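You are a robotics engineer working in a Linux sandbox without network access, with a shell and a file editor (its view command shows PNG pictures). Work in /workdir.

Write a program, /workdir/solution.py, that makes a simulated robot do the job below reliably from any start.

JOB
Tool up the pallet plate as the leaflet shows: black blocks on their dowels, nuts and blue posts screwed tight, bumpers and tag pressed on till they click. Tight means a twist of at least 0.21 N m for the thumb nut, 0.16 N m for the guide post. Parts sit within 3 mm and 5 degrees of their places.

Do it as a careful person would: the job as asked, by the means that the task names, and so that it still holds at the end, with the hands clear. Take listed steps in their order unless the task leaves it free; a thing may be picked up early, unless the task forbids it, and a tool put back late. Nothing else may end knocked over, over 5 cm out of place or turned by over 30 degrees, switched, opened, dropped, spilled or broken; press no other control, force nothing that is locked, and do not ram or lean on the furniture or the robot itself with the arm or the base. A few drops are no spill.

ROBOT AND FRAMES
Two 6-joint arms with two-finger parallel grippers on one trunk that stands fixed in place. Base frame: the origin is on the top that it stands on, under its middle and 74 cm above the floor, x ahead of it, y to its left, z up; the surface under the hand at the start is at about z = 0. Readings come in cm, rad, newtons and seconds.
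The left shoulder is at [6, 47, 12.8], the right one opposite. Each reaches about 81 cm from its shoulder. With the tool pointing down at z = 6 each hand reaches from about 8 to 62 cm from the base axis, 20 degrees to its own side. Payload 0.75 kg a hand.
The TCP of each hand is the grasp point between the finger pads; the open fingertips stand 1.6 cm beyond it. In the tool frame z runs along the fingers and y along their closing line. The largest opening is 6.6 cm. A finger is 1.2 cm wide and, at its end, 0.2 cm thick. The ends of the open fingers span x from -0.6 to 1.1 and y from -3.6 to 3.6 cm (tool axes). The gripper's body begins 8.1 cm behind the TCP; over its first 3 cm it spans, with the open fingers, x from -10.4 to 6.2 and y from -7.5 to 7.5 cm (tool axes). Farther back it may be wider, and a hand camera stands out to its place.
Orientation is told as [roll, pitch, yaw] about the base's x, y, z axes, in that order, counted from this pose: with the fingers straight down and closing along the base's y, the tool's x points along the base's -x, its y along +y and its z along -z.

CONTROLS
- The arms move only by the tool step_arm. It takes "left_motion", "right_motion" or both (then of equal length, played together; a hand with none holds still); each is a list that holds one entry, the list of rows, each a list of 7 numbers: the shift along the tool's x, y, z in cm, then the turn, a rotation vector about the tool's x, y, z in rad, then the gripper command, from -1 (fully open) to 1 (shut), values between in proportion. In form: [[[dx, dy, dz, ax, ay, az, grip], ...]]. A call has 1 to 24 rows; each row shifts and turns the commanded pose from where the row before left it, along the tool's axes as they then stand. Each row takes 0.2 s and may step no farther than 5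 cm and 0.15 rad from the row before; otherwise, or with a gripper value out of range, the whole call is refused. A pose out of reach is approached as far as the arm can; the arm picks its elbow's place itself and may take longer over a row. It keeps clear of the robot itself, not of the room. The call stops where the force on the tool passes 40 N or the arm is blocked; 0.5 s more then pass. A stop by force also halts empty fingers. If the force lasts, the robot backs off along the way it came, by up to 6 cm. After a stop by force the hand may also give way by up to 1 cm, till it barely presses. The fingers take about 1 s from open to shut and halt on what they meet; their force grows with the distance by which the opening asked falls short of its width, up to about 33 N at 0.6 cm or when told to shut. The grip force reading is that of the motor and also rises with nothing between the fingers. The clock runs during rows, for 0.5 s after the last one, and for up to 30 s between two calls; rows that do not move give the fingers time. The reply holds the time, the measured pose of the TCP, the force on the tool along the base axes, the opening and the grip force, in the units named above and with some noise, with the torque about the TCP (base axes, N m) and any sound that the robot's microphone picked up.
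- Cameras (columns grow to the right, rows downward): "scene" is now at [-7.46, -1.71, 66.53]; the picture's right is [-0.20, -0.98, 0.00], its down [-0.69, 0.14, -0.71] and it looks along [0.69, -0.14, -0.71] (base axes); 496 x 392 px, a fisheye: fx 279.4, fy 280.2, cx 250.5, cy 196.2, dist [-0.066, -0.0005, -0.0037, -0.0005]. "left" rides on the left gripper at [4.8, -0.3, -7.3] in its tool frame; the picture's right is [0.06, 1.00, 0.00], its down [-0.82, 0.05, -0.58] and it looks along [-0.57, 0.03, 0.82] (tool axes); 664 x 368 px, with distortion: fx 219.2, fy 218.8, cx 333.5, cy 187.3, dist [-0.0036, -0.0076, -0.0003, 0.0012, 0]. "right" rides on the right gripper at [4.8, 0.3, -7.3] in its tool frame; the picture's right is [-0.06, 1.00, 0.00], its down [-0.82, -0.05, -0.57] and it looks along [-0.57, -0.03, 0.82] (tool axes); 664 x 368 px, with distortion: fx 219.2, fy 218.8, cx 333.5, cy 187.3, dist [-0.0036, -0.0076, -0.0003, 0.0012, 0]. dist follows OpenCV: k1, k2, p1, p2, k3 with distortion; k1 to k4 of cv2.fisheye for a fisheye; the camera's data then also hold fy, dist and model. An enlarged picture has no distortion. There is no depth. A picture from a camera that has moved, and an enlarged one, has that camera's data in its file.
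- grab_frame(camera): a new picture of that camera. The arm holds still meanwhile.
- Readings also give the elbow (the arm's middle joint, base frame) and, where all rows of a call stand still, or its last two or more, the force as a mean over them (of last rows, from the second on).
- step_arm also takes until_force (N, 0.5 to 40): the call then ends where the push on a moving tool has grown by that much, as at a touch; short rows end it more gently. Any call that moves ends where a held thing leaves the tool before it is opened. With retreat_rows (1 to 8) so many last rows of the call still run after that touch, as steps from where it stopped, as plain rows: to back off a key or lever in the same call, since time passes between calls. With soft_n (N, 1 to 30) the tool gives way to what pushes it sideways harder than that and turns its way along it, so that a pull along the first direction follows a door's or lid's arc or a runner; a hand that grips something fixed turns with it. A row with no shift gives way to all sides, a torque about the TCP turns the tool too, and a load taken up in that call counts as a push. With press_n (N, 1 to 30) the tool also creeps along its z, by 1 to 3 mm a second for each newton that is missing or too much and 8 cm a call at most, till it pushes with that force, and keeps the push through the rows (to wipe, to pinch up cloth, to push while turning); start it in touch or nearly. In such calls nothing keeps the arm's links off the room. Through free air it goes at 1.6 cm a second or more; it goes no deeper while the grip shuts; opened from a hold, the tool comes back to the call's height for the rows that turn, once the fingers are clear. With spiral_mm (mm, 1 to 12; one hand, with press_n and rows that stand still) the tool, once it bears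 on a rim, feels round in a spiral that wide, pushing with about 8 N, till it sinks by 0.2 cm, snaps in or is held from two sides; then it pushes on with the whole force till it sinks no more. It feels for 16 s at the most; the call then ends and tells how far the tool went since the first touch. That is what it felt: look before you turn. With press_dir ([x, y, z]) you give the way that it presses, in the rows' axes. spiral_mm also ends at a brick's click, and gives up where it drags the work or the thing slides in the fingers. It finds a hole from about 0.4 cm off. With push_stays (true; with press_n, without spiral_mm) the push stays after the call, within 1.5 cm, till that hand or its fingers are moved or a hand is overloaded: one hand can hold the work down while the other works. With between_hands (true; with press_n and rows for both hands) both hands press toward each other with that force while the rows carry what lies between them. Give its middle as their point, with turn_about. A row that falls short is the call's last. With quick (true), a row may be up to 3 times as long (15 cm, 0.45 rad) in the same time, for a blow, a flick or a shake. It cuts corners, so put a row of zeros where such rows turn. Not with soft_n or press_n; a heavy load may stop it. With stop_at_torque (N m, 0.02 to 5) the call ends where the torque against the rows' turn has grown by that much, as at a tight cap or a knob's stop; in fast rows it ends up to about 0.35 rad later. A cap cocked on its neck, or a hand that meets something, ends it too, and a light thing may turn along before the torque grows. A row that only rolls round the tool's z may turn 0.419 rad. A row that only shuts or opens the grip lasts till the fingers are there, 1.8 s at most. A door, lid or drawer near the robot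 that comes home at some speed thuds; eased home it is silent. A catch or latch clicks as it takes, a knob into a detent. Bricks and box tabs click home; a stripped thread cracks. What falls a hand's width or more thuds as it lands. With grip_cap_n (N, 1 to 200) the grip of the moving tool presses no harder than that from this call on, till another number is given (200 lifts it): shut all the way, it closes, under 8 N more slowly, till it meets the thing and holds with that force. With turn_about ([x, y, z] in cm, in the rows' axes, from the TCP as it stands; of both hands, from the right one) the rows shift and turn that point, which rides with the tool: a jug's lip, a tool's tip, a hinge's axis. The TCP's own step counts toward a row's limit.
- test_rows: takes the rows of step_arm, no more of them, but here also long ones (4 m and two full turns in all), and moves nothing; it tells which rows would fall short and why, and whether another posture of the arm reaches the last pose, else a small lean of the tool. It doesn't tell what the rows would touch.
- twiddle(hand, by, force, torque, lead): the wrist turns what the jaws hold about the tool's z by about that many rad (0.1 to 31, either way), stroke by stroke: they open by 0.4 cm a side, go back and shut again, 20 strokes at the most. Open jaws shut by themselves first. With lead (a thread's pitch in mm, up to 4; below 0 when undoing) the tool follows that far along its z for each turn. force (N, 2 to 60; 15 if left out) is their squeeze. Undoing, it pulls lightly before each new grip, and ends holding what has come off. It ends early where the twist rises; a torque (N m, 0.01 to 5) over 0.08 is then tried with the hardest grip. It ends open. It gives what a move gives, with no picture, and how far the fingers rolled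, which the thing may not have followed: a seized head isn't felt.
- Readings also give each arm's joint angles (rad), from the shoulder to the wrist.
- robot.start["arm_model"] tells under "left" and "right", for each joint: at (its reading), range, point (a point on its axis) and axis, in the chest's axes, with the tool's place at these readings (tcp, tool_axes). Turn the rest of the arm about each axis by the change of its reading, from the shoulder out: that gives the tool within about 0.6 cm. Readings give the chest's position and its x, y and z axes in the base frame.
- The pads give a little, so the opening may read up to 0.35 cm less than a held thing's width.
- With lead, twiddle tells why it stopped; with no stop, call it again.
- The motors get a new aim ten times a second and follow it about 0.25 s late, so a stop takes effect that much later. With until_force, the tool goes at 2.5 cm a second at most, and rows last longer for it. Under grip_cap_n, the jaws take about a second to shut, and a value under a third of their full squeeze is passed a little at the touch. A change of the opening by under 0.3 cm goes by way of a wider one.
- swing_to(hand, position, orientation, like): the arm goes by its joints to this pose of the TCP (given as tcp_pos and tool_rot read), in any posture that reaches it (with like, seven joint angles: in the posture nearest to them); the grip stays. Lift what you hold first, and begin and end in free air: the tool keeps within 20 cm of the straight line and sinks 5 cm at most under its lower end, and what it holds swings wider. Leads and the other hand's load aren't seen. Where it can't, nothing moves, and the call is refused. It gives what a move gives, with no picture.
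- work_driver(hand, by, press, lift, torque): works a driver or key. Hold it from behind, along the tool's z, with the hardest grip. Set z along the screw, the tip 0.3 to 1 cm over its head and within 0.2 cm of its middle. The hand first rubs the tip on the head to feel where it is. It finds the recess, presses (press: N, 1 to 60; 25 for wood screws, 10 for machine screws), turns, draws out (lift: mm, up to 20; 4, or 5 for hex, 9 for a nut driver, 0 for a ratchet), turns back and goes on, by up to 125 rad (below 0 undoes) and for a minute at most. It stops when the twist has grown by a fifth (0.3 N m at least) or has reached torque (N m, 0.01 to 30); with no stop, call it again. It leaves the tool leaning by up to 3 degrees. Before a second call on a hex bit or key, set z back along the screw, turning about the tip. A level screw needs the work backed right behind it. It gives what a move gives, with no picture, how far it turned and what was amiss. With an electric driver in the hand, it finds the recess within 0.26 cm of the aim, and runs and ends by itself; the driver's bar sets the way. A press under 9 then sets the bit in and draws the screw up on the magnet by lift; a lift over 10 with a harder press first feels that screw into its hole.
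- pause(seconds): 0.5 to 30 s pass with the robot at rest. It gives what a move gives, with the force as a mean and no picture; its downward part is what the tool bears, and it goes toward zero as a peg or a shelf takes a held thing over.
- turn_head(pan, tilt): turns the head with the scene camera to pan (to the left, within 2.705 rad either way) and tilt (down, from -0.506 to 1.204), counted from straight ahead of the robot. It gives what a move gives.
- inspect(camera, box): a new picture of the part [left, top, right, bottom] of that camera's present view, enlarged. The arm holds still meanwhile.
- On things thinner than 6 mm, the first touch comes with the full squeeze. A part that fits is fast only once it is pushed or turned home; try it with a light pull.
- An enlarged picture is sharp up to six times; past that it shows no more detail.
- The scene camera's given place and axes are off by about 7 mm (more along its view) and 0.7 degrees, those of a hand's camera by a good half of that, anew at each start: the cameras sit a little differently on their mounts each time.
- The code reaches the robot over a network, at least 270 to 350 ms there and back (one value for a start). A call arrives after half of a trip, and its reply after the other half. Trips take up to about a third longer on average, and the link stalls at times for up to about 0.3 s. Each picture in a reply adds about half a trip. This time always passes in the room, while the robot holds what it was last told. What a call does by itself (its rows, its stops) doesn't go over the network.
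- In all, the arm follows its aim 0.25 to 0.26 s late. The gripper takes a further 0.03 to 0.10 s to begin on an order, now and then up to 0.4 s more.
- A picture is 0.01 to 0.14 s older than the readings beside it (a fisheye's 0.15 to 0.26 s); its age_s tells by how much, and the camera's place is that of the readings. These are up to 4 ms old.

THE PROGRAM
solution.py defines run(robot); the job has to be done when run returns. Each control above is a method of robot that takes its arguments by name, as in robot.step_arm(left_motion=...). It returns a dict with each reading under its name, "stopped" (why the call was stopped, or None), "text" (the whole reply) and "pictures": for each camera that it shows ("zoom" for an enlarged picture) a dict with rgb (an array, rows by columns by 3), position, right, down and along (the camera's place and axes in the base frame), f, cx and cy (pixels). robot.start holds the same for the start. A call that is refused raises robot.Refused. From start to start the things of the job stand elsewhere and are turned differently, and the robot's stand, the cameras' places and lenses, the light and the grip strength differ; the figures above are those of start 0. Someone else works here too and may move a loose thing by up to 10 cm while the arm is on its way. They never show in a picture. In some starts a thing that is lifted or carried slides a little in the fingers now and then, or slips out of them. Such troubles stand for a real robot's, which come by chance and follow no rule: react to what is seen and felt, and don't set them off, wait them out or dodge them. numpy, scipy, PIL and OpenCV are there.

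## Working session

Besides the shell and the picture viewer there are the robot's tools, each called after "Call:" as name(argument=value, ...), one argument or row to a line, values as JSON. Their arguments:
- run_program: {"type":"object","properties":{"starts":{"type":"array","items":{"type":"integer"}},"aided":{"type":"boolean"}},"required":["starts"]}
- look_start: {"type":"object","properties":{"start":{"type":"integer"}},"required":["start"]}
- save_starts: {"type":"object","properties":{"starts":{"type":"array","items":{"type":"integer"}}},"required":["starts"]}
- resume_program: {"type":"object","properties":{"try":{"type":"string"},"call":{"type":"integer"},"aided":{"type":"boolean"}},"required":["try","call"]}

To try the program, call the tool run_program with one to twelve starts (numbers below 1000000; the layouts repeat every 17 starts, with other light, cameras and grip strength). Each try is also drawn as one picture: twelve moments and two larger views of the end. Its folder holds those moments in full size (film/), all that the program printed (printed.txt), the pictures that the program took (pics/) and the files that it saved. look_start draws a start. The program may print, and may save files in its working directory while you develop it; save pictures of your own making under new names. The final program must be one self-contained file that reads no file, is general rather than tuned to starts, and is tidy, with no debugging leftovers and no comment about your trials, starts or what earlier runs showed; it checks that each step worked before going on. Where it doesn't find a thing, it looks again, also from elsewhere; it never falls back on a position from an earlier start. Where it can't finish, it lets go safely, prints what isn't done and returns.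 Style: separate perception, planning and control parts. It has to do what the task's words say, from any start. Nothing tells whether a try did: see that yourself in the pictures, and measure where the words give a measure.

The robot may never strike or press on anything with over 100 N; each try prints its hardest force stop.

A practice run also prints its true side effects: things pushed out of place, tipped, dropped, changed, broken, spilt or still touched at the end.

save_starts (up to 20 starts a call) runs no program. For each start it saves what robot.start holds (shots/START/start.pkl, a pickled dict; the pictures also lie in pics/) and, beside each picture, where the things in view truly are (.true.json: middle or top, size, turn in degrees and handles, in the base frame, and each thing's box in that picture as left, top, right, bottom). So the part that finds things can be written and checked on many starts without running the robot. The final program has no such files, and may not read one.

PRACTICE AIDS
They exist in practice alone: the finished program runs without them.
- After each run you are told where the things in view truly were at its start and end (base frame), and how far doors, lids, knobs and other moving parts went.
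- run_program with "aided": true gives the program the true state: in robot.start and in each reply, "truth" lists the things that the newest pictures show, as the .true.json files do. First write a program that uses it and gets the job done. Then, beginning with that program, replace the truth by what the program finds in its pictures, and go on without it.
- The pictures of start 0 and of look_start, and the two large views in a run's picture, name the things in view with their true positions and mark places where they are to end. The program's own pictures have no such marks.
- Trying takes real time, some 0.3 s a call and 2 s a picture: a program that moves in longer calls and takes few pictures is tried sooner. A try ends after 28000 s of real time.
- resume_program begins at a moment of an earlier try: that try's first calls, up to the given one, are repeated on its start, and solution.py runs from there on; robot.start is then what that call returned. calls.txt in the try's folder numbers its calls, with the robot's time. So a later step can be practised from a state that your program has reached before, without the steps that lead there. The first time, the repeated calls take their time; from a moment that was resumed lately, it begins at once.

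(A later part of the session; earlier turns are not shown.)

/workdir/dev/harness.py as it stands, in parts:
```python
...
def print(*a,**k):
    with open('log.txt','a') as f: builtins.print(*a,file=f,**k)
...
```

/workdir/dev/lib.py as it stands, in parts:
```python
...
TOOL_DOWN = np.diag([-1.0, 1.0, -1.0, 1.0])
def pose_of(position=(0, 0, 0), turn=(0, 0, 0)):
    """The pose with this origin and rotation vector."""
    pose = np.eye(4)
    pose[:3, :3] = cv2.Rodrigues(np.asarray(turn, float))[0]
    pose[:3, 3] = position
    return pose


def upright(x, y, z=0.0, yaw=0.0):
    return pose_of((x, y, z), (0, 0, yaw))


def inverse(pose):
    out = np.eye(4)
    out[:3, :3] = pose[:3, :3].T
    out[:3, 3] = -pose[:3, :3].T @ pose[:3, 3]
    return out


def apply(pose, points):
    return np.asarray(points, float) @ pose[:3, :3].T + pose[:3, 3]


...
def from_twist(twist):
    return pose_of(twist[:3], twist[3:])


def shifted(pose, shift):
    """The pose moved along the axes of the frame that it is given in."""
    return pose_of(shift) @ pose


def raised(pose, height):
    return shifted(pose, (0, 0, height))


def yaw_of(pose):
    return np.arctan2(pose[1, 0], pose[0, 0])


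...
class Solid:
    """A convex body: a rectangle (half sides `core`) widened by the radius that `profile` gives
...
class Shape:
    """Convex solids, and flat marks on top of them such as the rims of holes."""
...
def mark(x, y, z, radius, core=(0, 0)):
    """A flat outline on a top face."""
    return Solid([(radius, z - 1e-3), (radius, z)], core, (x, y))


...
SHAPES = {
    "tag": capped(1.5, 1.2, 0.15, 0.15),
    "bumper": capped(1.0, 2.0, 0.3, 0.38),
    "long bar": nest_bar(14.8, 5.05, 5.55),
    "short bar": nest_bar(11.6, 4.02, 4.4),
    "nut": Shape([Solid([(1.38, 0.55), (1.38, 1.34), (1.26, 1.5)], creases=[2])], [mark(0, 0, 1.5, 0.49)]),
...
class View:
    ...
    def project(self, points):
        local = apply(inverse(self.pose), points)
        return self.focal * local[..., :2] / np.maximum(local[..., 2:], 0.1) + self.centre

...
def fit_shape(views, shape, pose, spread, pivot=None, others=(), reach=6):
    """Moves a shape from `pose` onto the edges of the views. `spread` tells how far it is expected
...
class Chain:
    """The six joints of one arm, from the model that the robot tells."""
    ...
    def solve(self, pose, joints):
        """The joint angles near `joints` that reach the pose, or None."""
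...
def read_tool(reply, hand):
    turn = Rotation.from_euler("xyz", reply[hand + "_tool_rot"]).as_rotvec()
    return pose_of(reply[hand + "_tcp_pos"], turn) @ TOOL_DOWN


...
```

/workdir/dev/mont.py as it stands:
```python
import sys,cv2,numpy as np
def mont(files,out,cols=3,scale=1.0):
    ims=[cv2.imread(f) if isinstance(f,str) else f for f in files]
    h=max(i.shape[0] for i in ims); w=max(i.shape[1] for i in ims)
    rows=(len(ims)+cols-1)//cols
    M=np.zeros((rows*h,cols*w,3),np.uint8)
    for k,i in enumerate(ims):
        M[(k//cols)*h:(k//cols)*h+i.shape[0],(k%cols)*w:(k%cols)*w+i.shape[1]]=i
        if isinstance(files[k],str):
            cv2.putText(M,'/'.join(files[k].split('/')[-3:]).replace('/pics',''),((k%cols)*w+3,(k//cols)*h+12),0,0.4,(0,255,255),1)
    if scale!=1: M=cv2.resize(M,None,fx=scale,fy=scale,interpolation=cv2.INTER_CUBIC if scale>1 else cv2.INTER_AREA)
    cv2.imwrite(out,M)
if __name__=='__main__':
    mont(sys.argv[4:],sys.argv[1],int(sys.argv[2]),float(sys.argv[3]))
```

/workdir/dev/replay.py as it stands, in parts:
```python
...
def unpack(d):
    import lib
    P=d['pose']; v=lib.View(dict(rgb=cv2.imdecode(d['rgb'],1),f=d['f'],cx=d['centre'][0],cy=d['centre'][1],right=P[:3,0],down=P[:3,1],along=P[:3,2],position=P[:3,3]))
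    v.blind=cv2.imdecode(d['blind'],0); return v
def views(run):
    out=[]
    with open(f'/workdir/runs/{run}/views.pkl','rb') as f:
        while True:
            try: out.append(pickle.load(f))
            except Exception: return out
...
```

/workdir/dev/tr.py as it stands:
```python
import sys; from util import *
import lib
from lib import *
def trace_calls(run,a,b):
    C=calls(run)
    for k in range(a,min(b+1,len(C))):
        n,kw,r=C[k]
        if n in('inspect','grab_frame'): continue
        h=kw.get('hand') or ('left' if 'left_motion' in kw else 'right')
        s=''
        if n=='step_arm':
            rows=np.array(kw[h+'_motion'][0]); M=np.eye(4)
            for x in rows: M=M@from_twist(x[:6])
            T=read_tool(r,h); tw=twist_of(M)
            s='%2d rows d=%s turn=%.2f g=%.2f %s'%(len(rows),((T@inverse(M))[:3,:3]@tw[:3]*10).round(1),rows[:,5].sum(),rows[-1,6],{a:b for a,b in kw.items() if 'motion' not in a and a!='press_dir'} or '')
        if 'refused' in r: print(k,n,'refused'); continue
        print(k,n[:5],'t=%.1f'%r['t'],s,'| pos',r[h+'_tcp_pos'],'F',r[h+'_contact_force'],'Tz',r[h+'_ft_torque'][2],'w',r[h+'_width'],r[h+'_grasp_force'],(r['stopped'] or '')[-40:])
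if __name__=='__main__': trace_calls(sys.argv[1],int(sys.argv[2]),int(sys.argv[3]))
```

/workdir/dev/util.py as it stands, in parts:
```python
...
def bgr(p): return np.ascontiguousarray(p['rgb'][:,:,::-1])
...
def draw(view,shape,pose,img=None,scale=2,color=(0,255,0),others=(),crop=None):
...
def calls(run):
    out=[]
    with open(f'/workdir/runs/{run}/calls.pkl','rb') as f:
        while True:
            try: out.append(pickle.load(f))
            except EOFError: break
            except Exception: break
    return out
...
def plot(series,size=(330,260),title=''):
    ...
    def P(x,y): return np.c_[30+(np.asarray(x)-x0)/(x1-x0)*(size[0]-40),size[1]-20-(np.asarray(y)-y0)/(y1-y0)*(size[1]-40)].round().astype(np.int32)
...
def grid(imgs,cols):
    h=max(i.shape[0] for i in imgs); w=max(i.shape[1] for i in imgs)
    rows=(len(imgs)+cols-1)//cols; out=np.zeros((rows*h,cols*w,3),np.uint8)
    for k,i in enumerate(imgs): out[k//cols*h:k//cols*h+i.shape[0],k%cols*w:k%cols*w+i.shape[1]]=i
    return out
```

View /workdir/view/m.png

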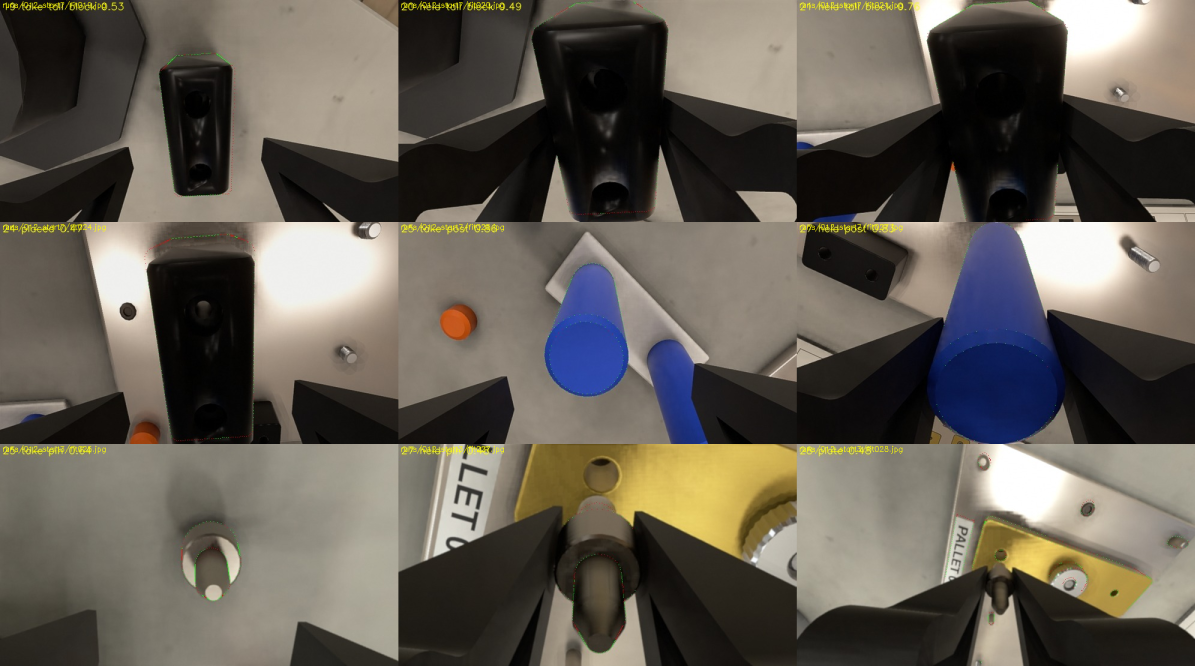

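```bash
cd /workdir/dev; python3 - <<'E'
from tr import *
for run in ('011_start0','011_start3'):
    C=calls(run); n=0
    for k,c in enumerate(C):
        if c[0]=='step_arm' and 'press_n' in c[1] and n<4:
            n+=1; trace_calls(run,k,k+4); print()
E
```

```text
46 step_ t=82.4  5 rows d=[0. 0. 0.] turn=0.00 g=1.00 {'press_n': 22, 'spiral_mm': 3} | pos [22.31, -4.47, 2.8] F [0.1, -3.0, -1.0] Tz -0.03 w 2.89 33.1 e commanded pose is now the measured one
48 step_ t=84.2  1 rows d=[0. 0. 0.] turn=0.00 g=-0.27  | pos [22.31, -4.47, 2.8] F [1.4, -3.2, 0.2] Tz -0.03 w 4.19 0.1 
49 step_ t=86.1  5 rows d=[ 1.4 -3.5 51.1] turn=-0.01 g=-0.27  | pos [22.29, -4.49, 6.55] F [0.3, -0.8, -5.5] Tz -0.07 w 4.19 0.1 

73 step_ t=164.7  5 rows d=[0. 0. 0.] turn=0.00 g=1.00 {'press_n': 22, 'spiral_mm': 3} | pos [37.95, -21.91, 4.22] F [-5.0, -4.6, 11.0] Tz 0.08 w 1.87 33.4 
75 step_ t=167.5  1 rows d=[0. 0. 0.] turn=0.00 g=0.03  | pos [37.93, -21.92, 4.24] F [1.3, 1.4, -0.3] Tz -0.01 w 3.18 0.0 
76 step_ t=169.5  6 rows d=[ 4.   4.2 55.8] turn=-0.01 g=0.03  | pos [37.41, -22.01, 7.81] F [-0.4, -1.0, -6.0] Tz 0.02 w 3.18 0.0 

94 step_ t=199.5  5 rows d=[0. 0. 0.] turn=0.00 g=1.00 {'press_n': 22, 'spiral_mm': 3} | pos [21.0, -22.12, 3.08] F [0.5, 2.5, 2.5] Tz -0.02 w 1.79 33.4 e commanded pose is now the measured one
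96 step_ t=201.4  1 rows d=[0. 0. 0.] turn=0.00 g=0.03  | pos [21.03, -22.07, 3.07] F [0.5, 2.0, 0.5] Tz -0.04 w 3.23 0.1 
97 step_ t=203.4  6 rows d=[ 1.3  4.3 54.7] turn=-0.01 g=0.03  | pos [20.92, -22.29, 7.98] F [-0.3, -0.6, -5.8] Tz -0.12 w 3.23 0.1 

50 step_ t=91.8  5 rows d=[0. 0. 0.] turn=0.00 g=1.00 {'press_n': 22, 'spiral_mm': 3} | pos [21.69, 5.27, 2.97] F [0.7, -3.2, 2.5] Tz 0.0 w 2.9 32.8 e commanded pose is now the measured one
52 step_ t=93.7  1 rows d=[0. 0. 0.] turn=0.00 g=-0.27  | pos [21.65, 5.34, 2.97] F [-2.9, 4.6, -0.6] Tz -0.01 w 4.22 0.0 
53 step_ t=95.6  5 rows d=[ 0.9 -4.1 50.1] turn=0.01 g=-0.27  | pos [21.61, 5.4, 7.03] F [0.2, 0.8, -6.5] Tz -0.06 w 4.22 0.1 

74 step_ t=135.8  5 rows d=[0. 0. 0.] turn=0.00 g=1.00 {'press_n': 22, 'spiral_mm': 3} | pos [37.63, 22.18, 3.05] F [-1.3, 1.4, 0.0] Tz -0.06 w 1.85 32.9 e commanded pose is now the measured one
76 step_ t=137.7  1 rows d=[0. 0. 0.] turn=0.00 g=0.03  | pos [37.66, 22.11, 3.04] F [1.4, -3.0, 0.6] Tz 0.07 w 3.13 0.1 
77 step_ t=139.8  6 rows d=[ 2.7 -3.6 55.9] turn=0.01 g=0.03  | pos [37.56, 22.14, 7.81] F [-1.3, 0.0, -5.4] Tz 0.02 w 3.13 0.0 

96 step_ t=179.6  5 rows d=[0. 0. 0.] turn=0.00 g=1.00 {'press_n': 22, 'spiral_mm': 3} | pos [37.85, -12.18, 3.11] F [0.6, 0.9, 0.3] Tz 0.02 w 1.83 32.5 e commanded pose is now the measured one
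98 step_ t=181.4  1 rows d=[0. 0. 0.] turn=0.00 g=0.03  | pos [37.86, -12.18, 3.09] F [0.6, 1.0, 0.0] Tz 0.0 w 3.24 0.1 
99 step_ t=183.6  6 rows d=[ 2.9  3.3 56.6] turn=-0.00 g=0.03  | pos [37.88, -12.22, 7.7] F [0.4, 0.4, -5.3] Tz -0.11 w 3.24 0.0 

115 step_ t=211.0  5 rows d=[0. 0. 0.] turn=0.00 g=1.00 {'press_n': 22, 'spiral_mm': 3} | pos [20.97, -12.62, 3.02] F [0.4, -2.0, 0.7] Tz -0.03 w 1.88 33.1 e commanded pose is now the measured one
117 step_ t=212.9  1 rows d=[0. 0. 0.] turn=0.00 g=0.03  | pos [20.98, -12.62, 3.02] F [0.3, -0.6, -1.8] Tz 0.03 w 3.26 0.1 
118 step_ t=215.0  6 rows d=[ 1.9  4.  55.6] turn=-0.00 g=0.03  | pos [20.92, -12.66, 7.83] F [-1.2, 0.7, -5.6] Tz -0.08 w 3.26 0.1 
```

```bash
cd /workdir; python3 dev/mont.py view/m.png 2 0.9 runs/012_start3/fit0{09,10}.jpg runs/012_start7/fit0{22,28}.jpg
```

```text
(no output)
```

View /workdir/view/m.png

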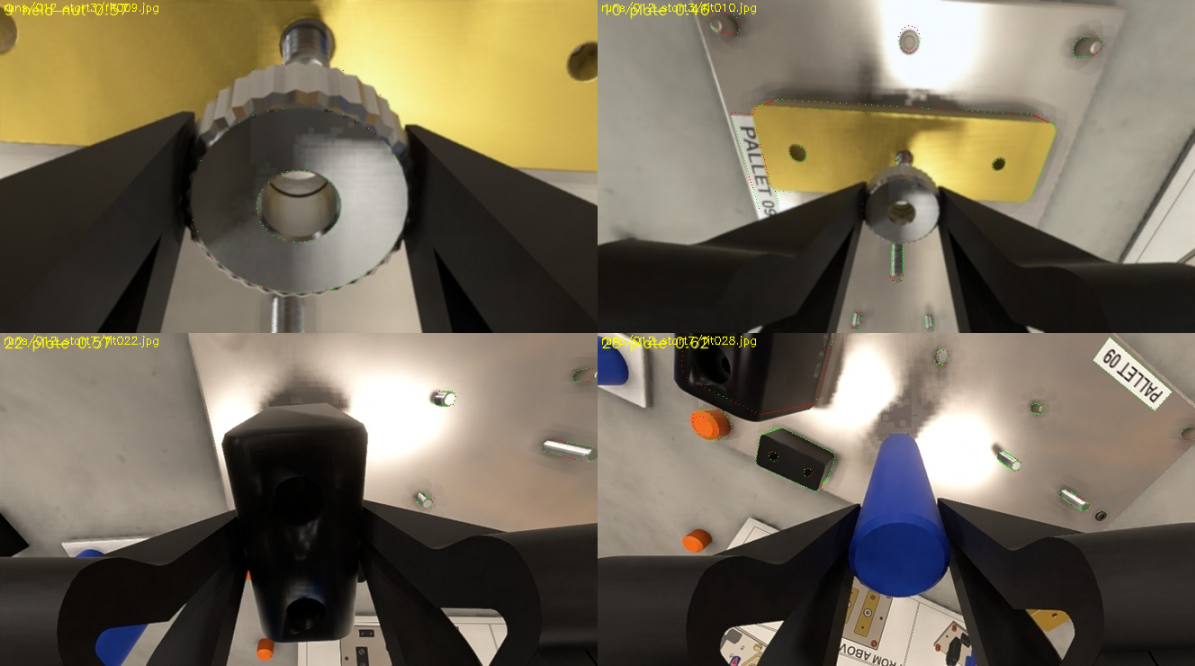

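```bash
cd /workdir/dev; python3 - <<'E'
from replay import *
import lib
V=views('012_start7'); V1=views('012_start1')
def g(d,crop,s): 
    v=unpack(d); im=(255*(bgr({'rgb':v.rgb})/255.)**0.45).astype(np.uint8); im=im[crop[1]:crop[3],crop[0]:crop[2]]
    return cv2.resize(im,None,fx=s,fy=s,interpolation=cv2.INTER_CUBIC)
ims=[g(V[18],(220,70,440,350),1.7),g(V[23],(200,0,490,370),1.28),g(V[27],(60,0,280,200),1.9)]
cv2.imwrite('../view/m.png',grid(ims,3))
E
```

```text
(no output)
```

View /workdir/view/m.png

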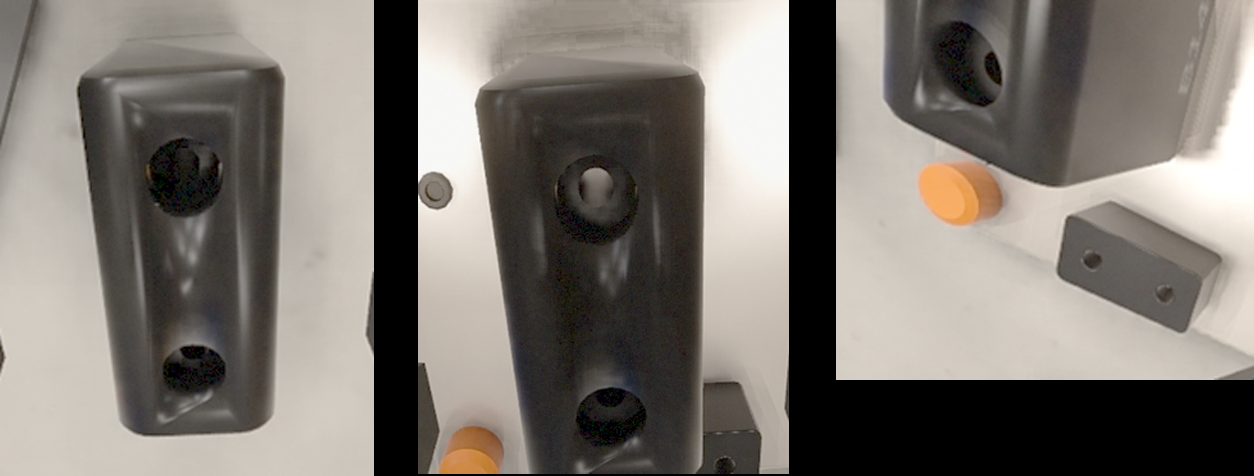

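```bash
cd /workdir/dev; cat > tall.py <<'E'
from replay import *
import lib
from lib import *
V=views('012_start7'); V1=views('012_start1')
def wire(img,v,P,s,off,h1,w,we,col):
    def L(pts):
        p=(v.project(apply(P,pts))-off+0.5)*s-0.5
        cv2.polylines(img,[np.round(p*16).astype(np.int32)],True,col,1,cv2.LINE_AA,4)
    def rect(a,b,z): return [(a,b,z),(a,-b,z),(-a,-b,z),(-a,b,z)]
    L(rect(3.6,1.8,0)); L(rect(3.6,1.8,h1)); L(rect(3.6-we,1.8-w,9.6))
    for sx in(1,-1): L([(sx*1.91+0.62*np.cos(a),0.62*np.sin(a),9.6) for a in np.linspace(0,6.28,30)])
def g(d,P,crop,s):
    v=unpack(d); im=(255*(bgr({'rgb':v.rgb})/255.)**0.45).astype(np.uint8); im=im[crop[1]:crop[3],crop[0]:crop[2]]
    im=cv2.resize(im,None,fx=s,fy=s,interpolation=cv2.INTER_CUBIC); wire(im,v,P,s,np.array(crop[:2]),8.9,0.7,0.7,(0,255,0)); return im
def z(P,z): return upright(P[0,3],P[1,3],z,yaw_of(P))
print(V[23]['fit'][:3,3],V[18]['fit'][:3,3])
P28=V[27]['fit']@inverse(V[27]['guess'])
ims=[g(V[18],z(V[18]['fit'],0),(220,70,440,350),1.9),g(V[23],z(V[23]['fit'],2.22),(200,0,490,370),1.44),g(V[27],P28@z(V[23]['fit'],2.22),(60,0,280,200),1.9)]
cv2.imwrite('../view/m.png',grid(ims,3))
E
python3 tall.py
```

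```text
[ 30.033 -17.643   1.545] [  4.754 -31.275  -0.264]
```

View /workdir/view/m.png

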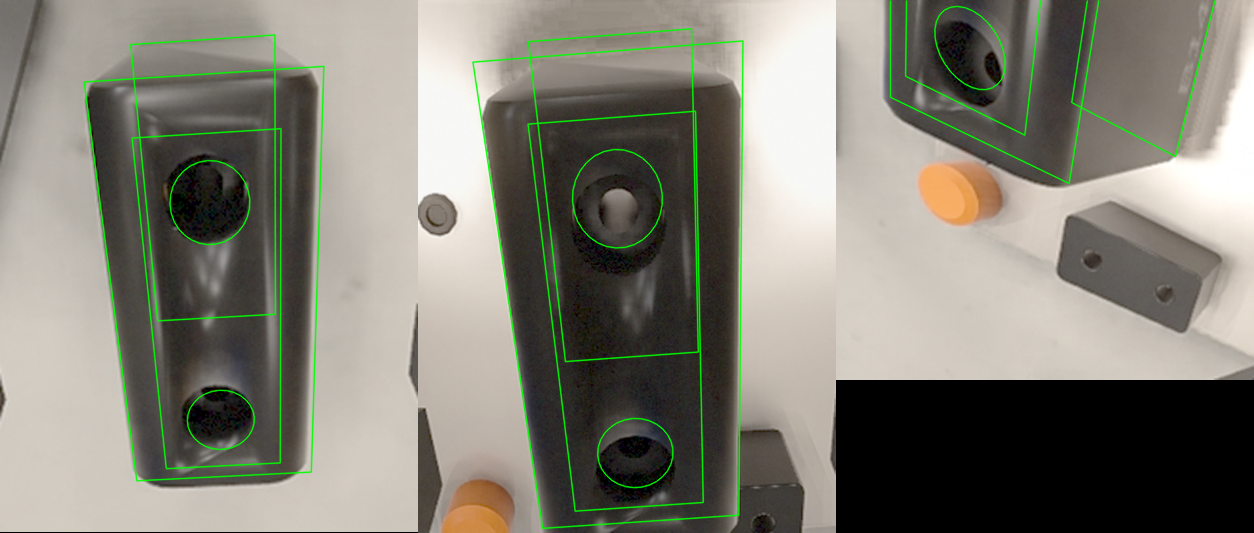

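```bash
cd /workdir/dev; cat > tall2.py <<'E'
from replay import *
import lib
from lib import *
V=views('012_start7'); V1=views('012_start1')
def z(P,z): return upright(P[0,3],P[1,3],z,yaw_of(P))
P28=V[27]['fit']@inverse(V[27]['guess'])
P24=shifted(z(V[23]['fit'],2.22),(0.4,0,0))
data=[(unpack(V[18]),z(V[18]['fit'],0)),(unpack(V[23]),P24),(unpack(V[27]),P28@P24),(unpack(V1[6]),z(V1[6]['fit'],0))]
res=[]
for r in (0.35,0.5,0.7):
  for w in (0.3,0.4,0.5,0.6,0.7):
    if w>r: continue
    for h in (0.3,0.45,0.6,0.8):
        S=Shape([Solid([(r,0),(r,9.6-h),(r-w+1e-3,9.6)],(3.6-r,1.8-r))],[mark(s*1.91,0,9.6,0.65) for s in(1,-1)])
        fs=[fit_shape([v],S,P,np.r_[.3,.3,.03,.002,.002,.03],reach=10) for v,P in data]
        res.append((np.mean([f.score for f in fs]),r,w,h,[round(f.score,2) for f in fs],[round(f.pose[2,3],2) for f in fs],S,fs))
res.sort(key=lambda x:-x[0])
for x in res[:8]: print(*x[:6])
S,fs=res[0][6:]
ims=[]
for (v,P),f,c in zip(data,fs,[(220,70,440,350),(200,0,490,370),(60,0,280,200)]):
    v.rgb=(255*(v.rgb/255.)**0.45).astype(np.uint8); im=draw(v,S,f.pose,scale=3); ims.append(cv2.resize(im[c[1]*3:c[3]*3,c[0]*3:c[2]*3],None,fx=.5,fy=.5,interpolation=cv2.INTER_AREA))
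cv2.imwrite('../view/m.png',grid(ims,3))
E
python3 tall2.py | sed 's/np.float64//g'
```

```text
0.6168208148291427 0.35 0.3 0.8 [(0.62), (0.54), (0.66), (0.65)] [(-0.07), (2.18), (2.22), (-0.09)]
0.5674012030259599 0.5 0.3 0.8 [(0.55), (0.53), (0.61), (0.59)] [(-0.02), (2.23), (2.22), (-0.03)]
0.5650594010988752 0.5 0.4 0.8 [(0.53), (0.51), (0.66), (0.56)] [(-0.04), (2.23), (2.24), (-0.04)]
0.5394409984234492 0.5 0.5 0.8 [(0.54), (0.52), (0.54), (0.55)] [(-0.05), (2.23), (2.24), (-0.04)]
0.5389846234558595 0.35 0.3 0.6 [(0.51), (0.47), (0.67), (0.51)] [(-0.1), (2.13), (2.23), (-0.1)]
0.5178944336023881 0.5 0.3 0.6 [(0.47), (0.41), (0.73), (0.46)] [(-0.01), (2.2), (2.23), (-0.03)]
0.5168622137940024 0.5 0.5 0.6 [(0.45), (0.41), (0.76), (0.44)] [(-0.02), (2.2), (2.25), (-0.03)]
0.51673838898525 0.5 0.4 0.6 [(0.45), (0.41), (0.76), (0.44)] [(-0.02), (2.2), (2.25), (0.01)]
```

View /workdir/view/m.png

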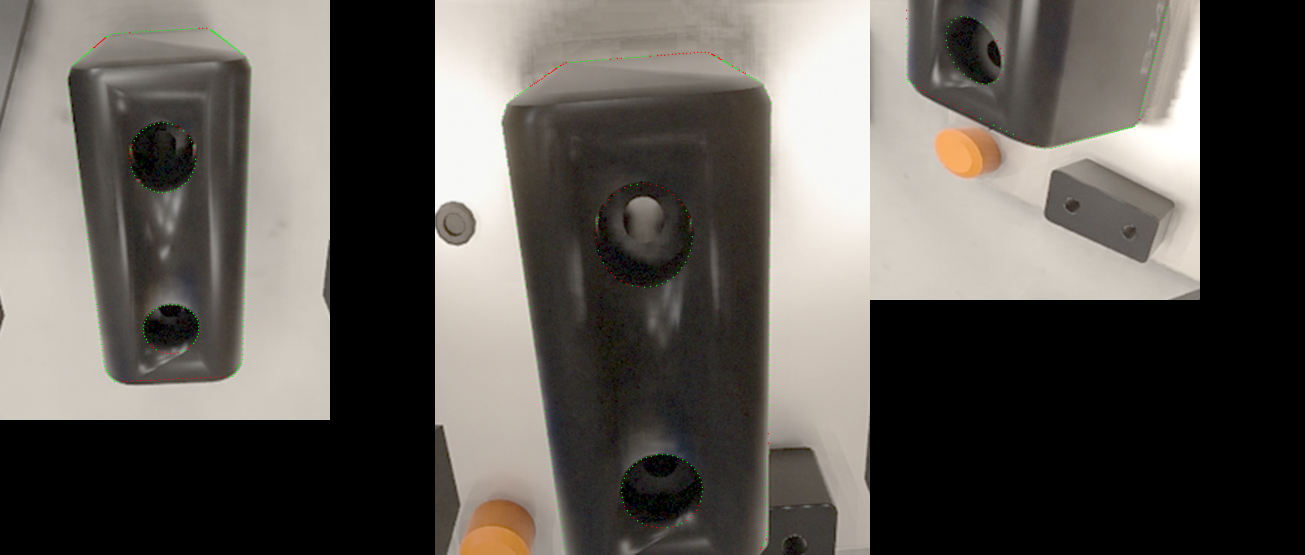

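```bash
cd /workdir/dev; cat > tall3.py <<'E'
exec(open('tall2.py').read().split('res=[]')[0])
S0=Shape([Solid([(.35,0),(.35,8.8),(.05,9.6)],(3.25,1.45))],[mark(s*1.91,0,9.6,0.65) for s in(1,-1)])
data=[(v,z(fit_shape([v],S0,P,np.r_[.3,.3,.03,.002,.002,.03],reach=10).pose,P[2,3])) for v,P in data]
def mk(p):
    r,h1,w1,h2,w2,hr=p
    return Shape([Solid([(r,0),(r,9.6-h1),(r-w1,9.6-h2),(r-w2,9.6)],(3.6-r,1.8-r))],[mark(s*1.91,0,9.6,hr) for s in(1,-1)])
def sc(p,ret=0):
    S=mk(p); fs=[fit_shape([v],S,P,np.r_[.3,.3,.02,.002,.002,.03],reach=4) for v,P in data]
    return fs if ret else np.mean([f.score for f in fs])
p=np.array([.3,.9,.2,.25,.6,.65]); best=sc(p)
for step in (.1,.1,.05,.05,.025):
    for k in range(6):
        for s in(1,-1):
            q=p.copy(); q[k]+=s*step*(0.4 if k==5 else 1)
            if q[3]<0.02 or q[4]<=q[2]: continue
            b=sc(q)
            if b>best: p,best=q,b
    print(p,best)
print([(round(f.score,2),round(f.pose[2,3],2)) for f in sc(p,1)])
for k in (19,20,22):
    v=unpack(V[k]); f=fit_shape([v],mk(p),raised(V[k]['fit'],0.5),np.r_[.3,.3,.5,.01,.01,.01],reach=20); print(f.score,(f.pose-V[k]['fit'])[:3,3])
E
python3 tall3.py | sed 's/np.float64//g'
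```

```text
[0.4  0.9  0.2  0.25 0.6  0.65] 0.6474757699877225
[0.4  0.9  0.2  0.25 0.6  0.65] 0.6474757699877225
[0.4  0.9  0.2  0.25 0.6  0.65] 0.6474757699877225
[0.4  0.9  0.2  0.25 0.6  0.65] 0.6474757699877225
[0.4   0.925 0.2   0.25  0.6   0.66 ] 0.6555519860361281
[((0.66), (-0.02)), ((0.55), (2.23)), ((0.73), (2.23)), ((0.68), (-0.03))]
0.4326733931057959 [-0.043 -0.004  0.775]
0.6017562868054837 [-0.022  0.014  0.588]
0.545915693496175 [-0.024 -0.007  0.69 ]
```

```bash
cd /workdir/dev; python3 - <<'E'
from replay import *
import lib
from lib import *
V=views('012_start3')
def g(k,S,c,s=3):
    d=V[k-1]; v=unpack(d); v.rgb=(255*(v.rgb/255.)**0.7).astype(np.uint8); im=draw(v,S,d['fit'],scale=3)
    return cv2.resize(im[c[1]*3:c[3]*3,c[0]*3:c[2]*3],None,fx=s/3,fy=s/3,interpolation=cv2.INTER_AREA)
ims=[g(25,SHAPES['pin'],(270,100,430,290),2.4),g(27,SHAPES['pin'],(240,0,440,370),1.3),g(6,SHAPES['long bar'],(150,0,520,370),1.3)]
cv2.imwrite('../view/m.png',grid(ims,3))
E
```

```text
(no output)
```

View /workdir/view/m.png

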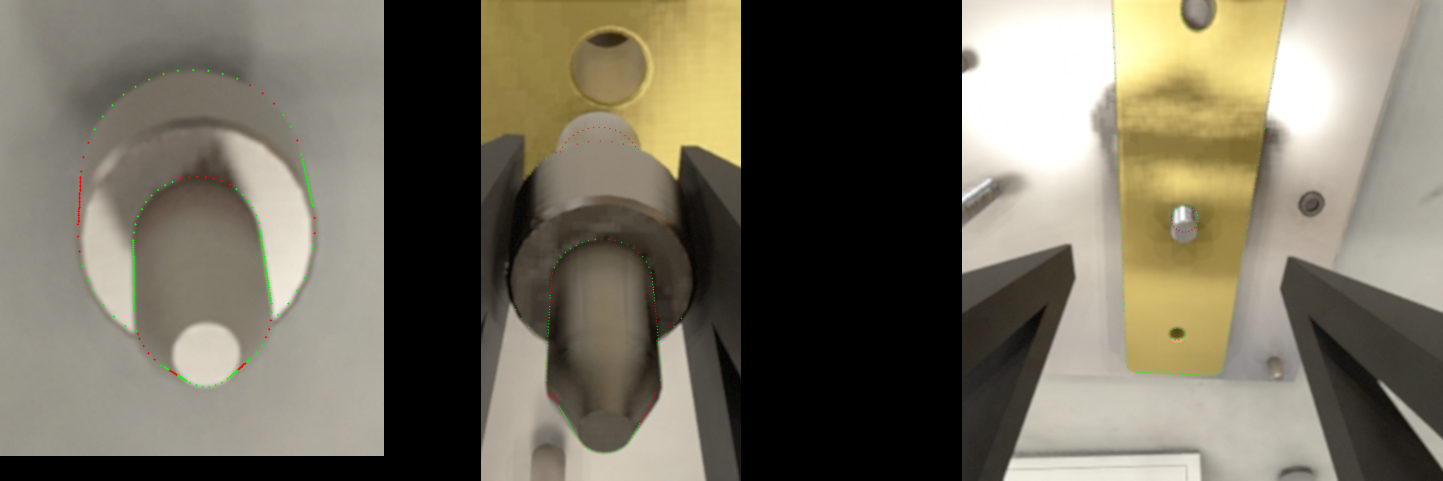

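```bash
cd /workdir/dev; cat > lag.py <<'E'
from util import *
import lib
from lib import *
def series(run):
    C=calls(run); st=C[0][2]; out=[]
    ch={}
    for h in('left','right'):
        chest=pose_of(st['chest position']); chest[:3,:3]=Rotation.from_matrix(np.transpose(st['chest axes'])).as_matrix(); ch[h]=Chain(st['arm_model'][h],chest)
    aim={'left':None,'right':None}; prev={}
    for k,(n,kw,r) in enumerate(C):
        if n not in('swing_to','step_arm') or 'refused' in r: continue
        h=kw.get('hand') or ('left' if 'left_motion' in kw else 'right')
        told=np.array(r[h+'_joint angles'])[Chain.JOINTS]; q=ch[h].solve(read_tool(r,h),told)
        if n=='swing_to': aim[h]=pose_of(kw['position'],Rotation.from_euler('xyz',kw['orientation']).as_rotvec())@TOOL_DOWN; nr=0; since=0
        elif aim[h] is not None:
            rows=kw[h+'_motion'][0]; nr=len(rows); since+=1
            for x in rows: aim[h]=aim[h]@from_twist(x[:6])
        if r['stopped'] or 'press_n' in kw: aim[h]=None; prev.pop(h,None)
        if aim[h] is None or q is None: continue
        qa=ch[h].solve(aim[h],q)
        if qa is None: continue
        if h in prev: out.append(dict(k=k,h=h,n=nr,since=since,dq=(q-prev[h][0])*1e3,da=(qa-prev[h][1])*1e3,lag=(q-qa)*1e3,lag0=(prev[h][0]-prev[h][1])*1e3,told=(told-q)*1e3,dtold=(told-prev[h][2])*1e3,F=r[h+'_contact_force'],T=r[h+'_ft_torque']))
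        prev[h]=(q,qa,told)
    return out
if __name__=='__main__':
    S=sum((series(r) for r in('012_start1','012_start3','012_start7','011_start0','011_start3')),[])
    s=[x for x in S if 0<x['n']<=2 and np.abs(x['da']).max()<25]
    print(len(s))
    ims=[plot([([x['da'][j] for x in s],[x['dq'][j] for x in s],1)],title='J%d dq vs da'%(j+1)) for j in (1,2,3,4)]
    ims+=[plot([([x['da'][j]-x['lag0'][j] for x in s],[x['dq'][j] for x in s],1)],title='J%d dq vs pull'%(j+1)) for j in (1,2,3,4)]
    cv2.imwrite('../view/m.png',grid(ims,4))
E
python3 lag.py
```

```text
120
```

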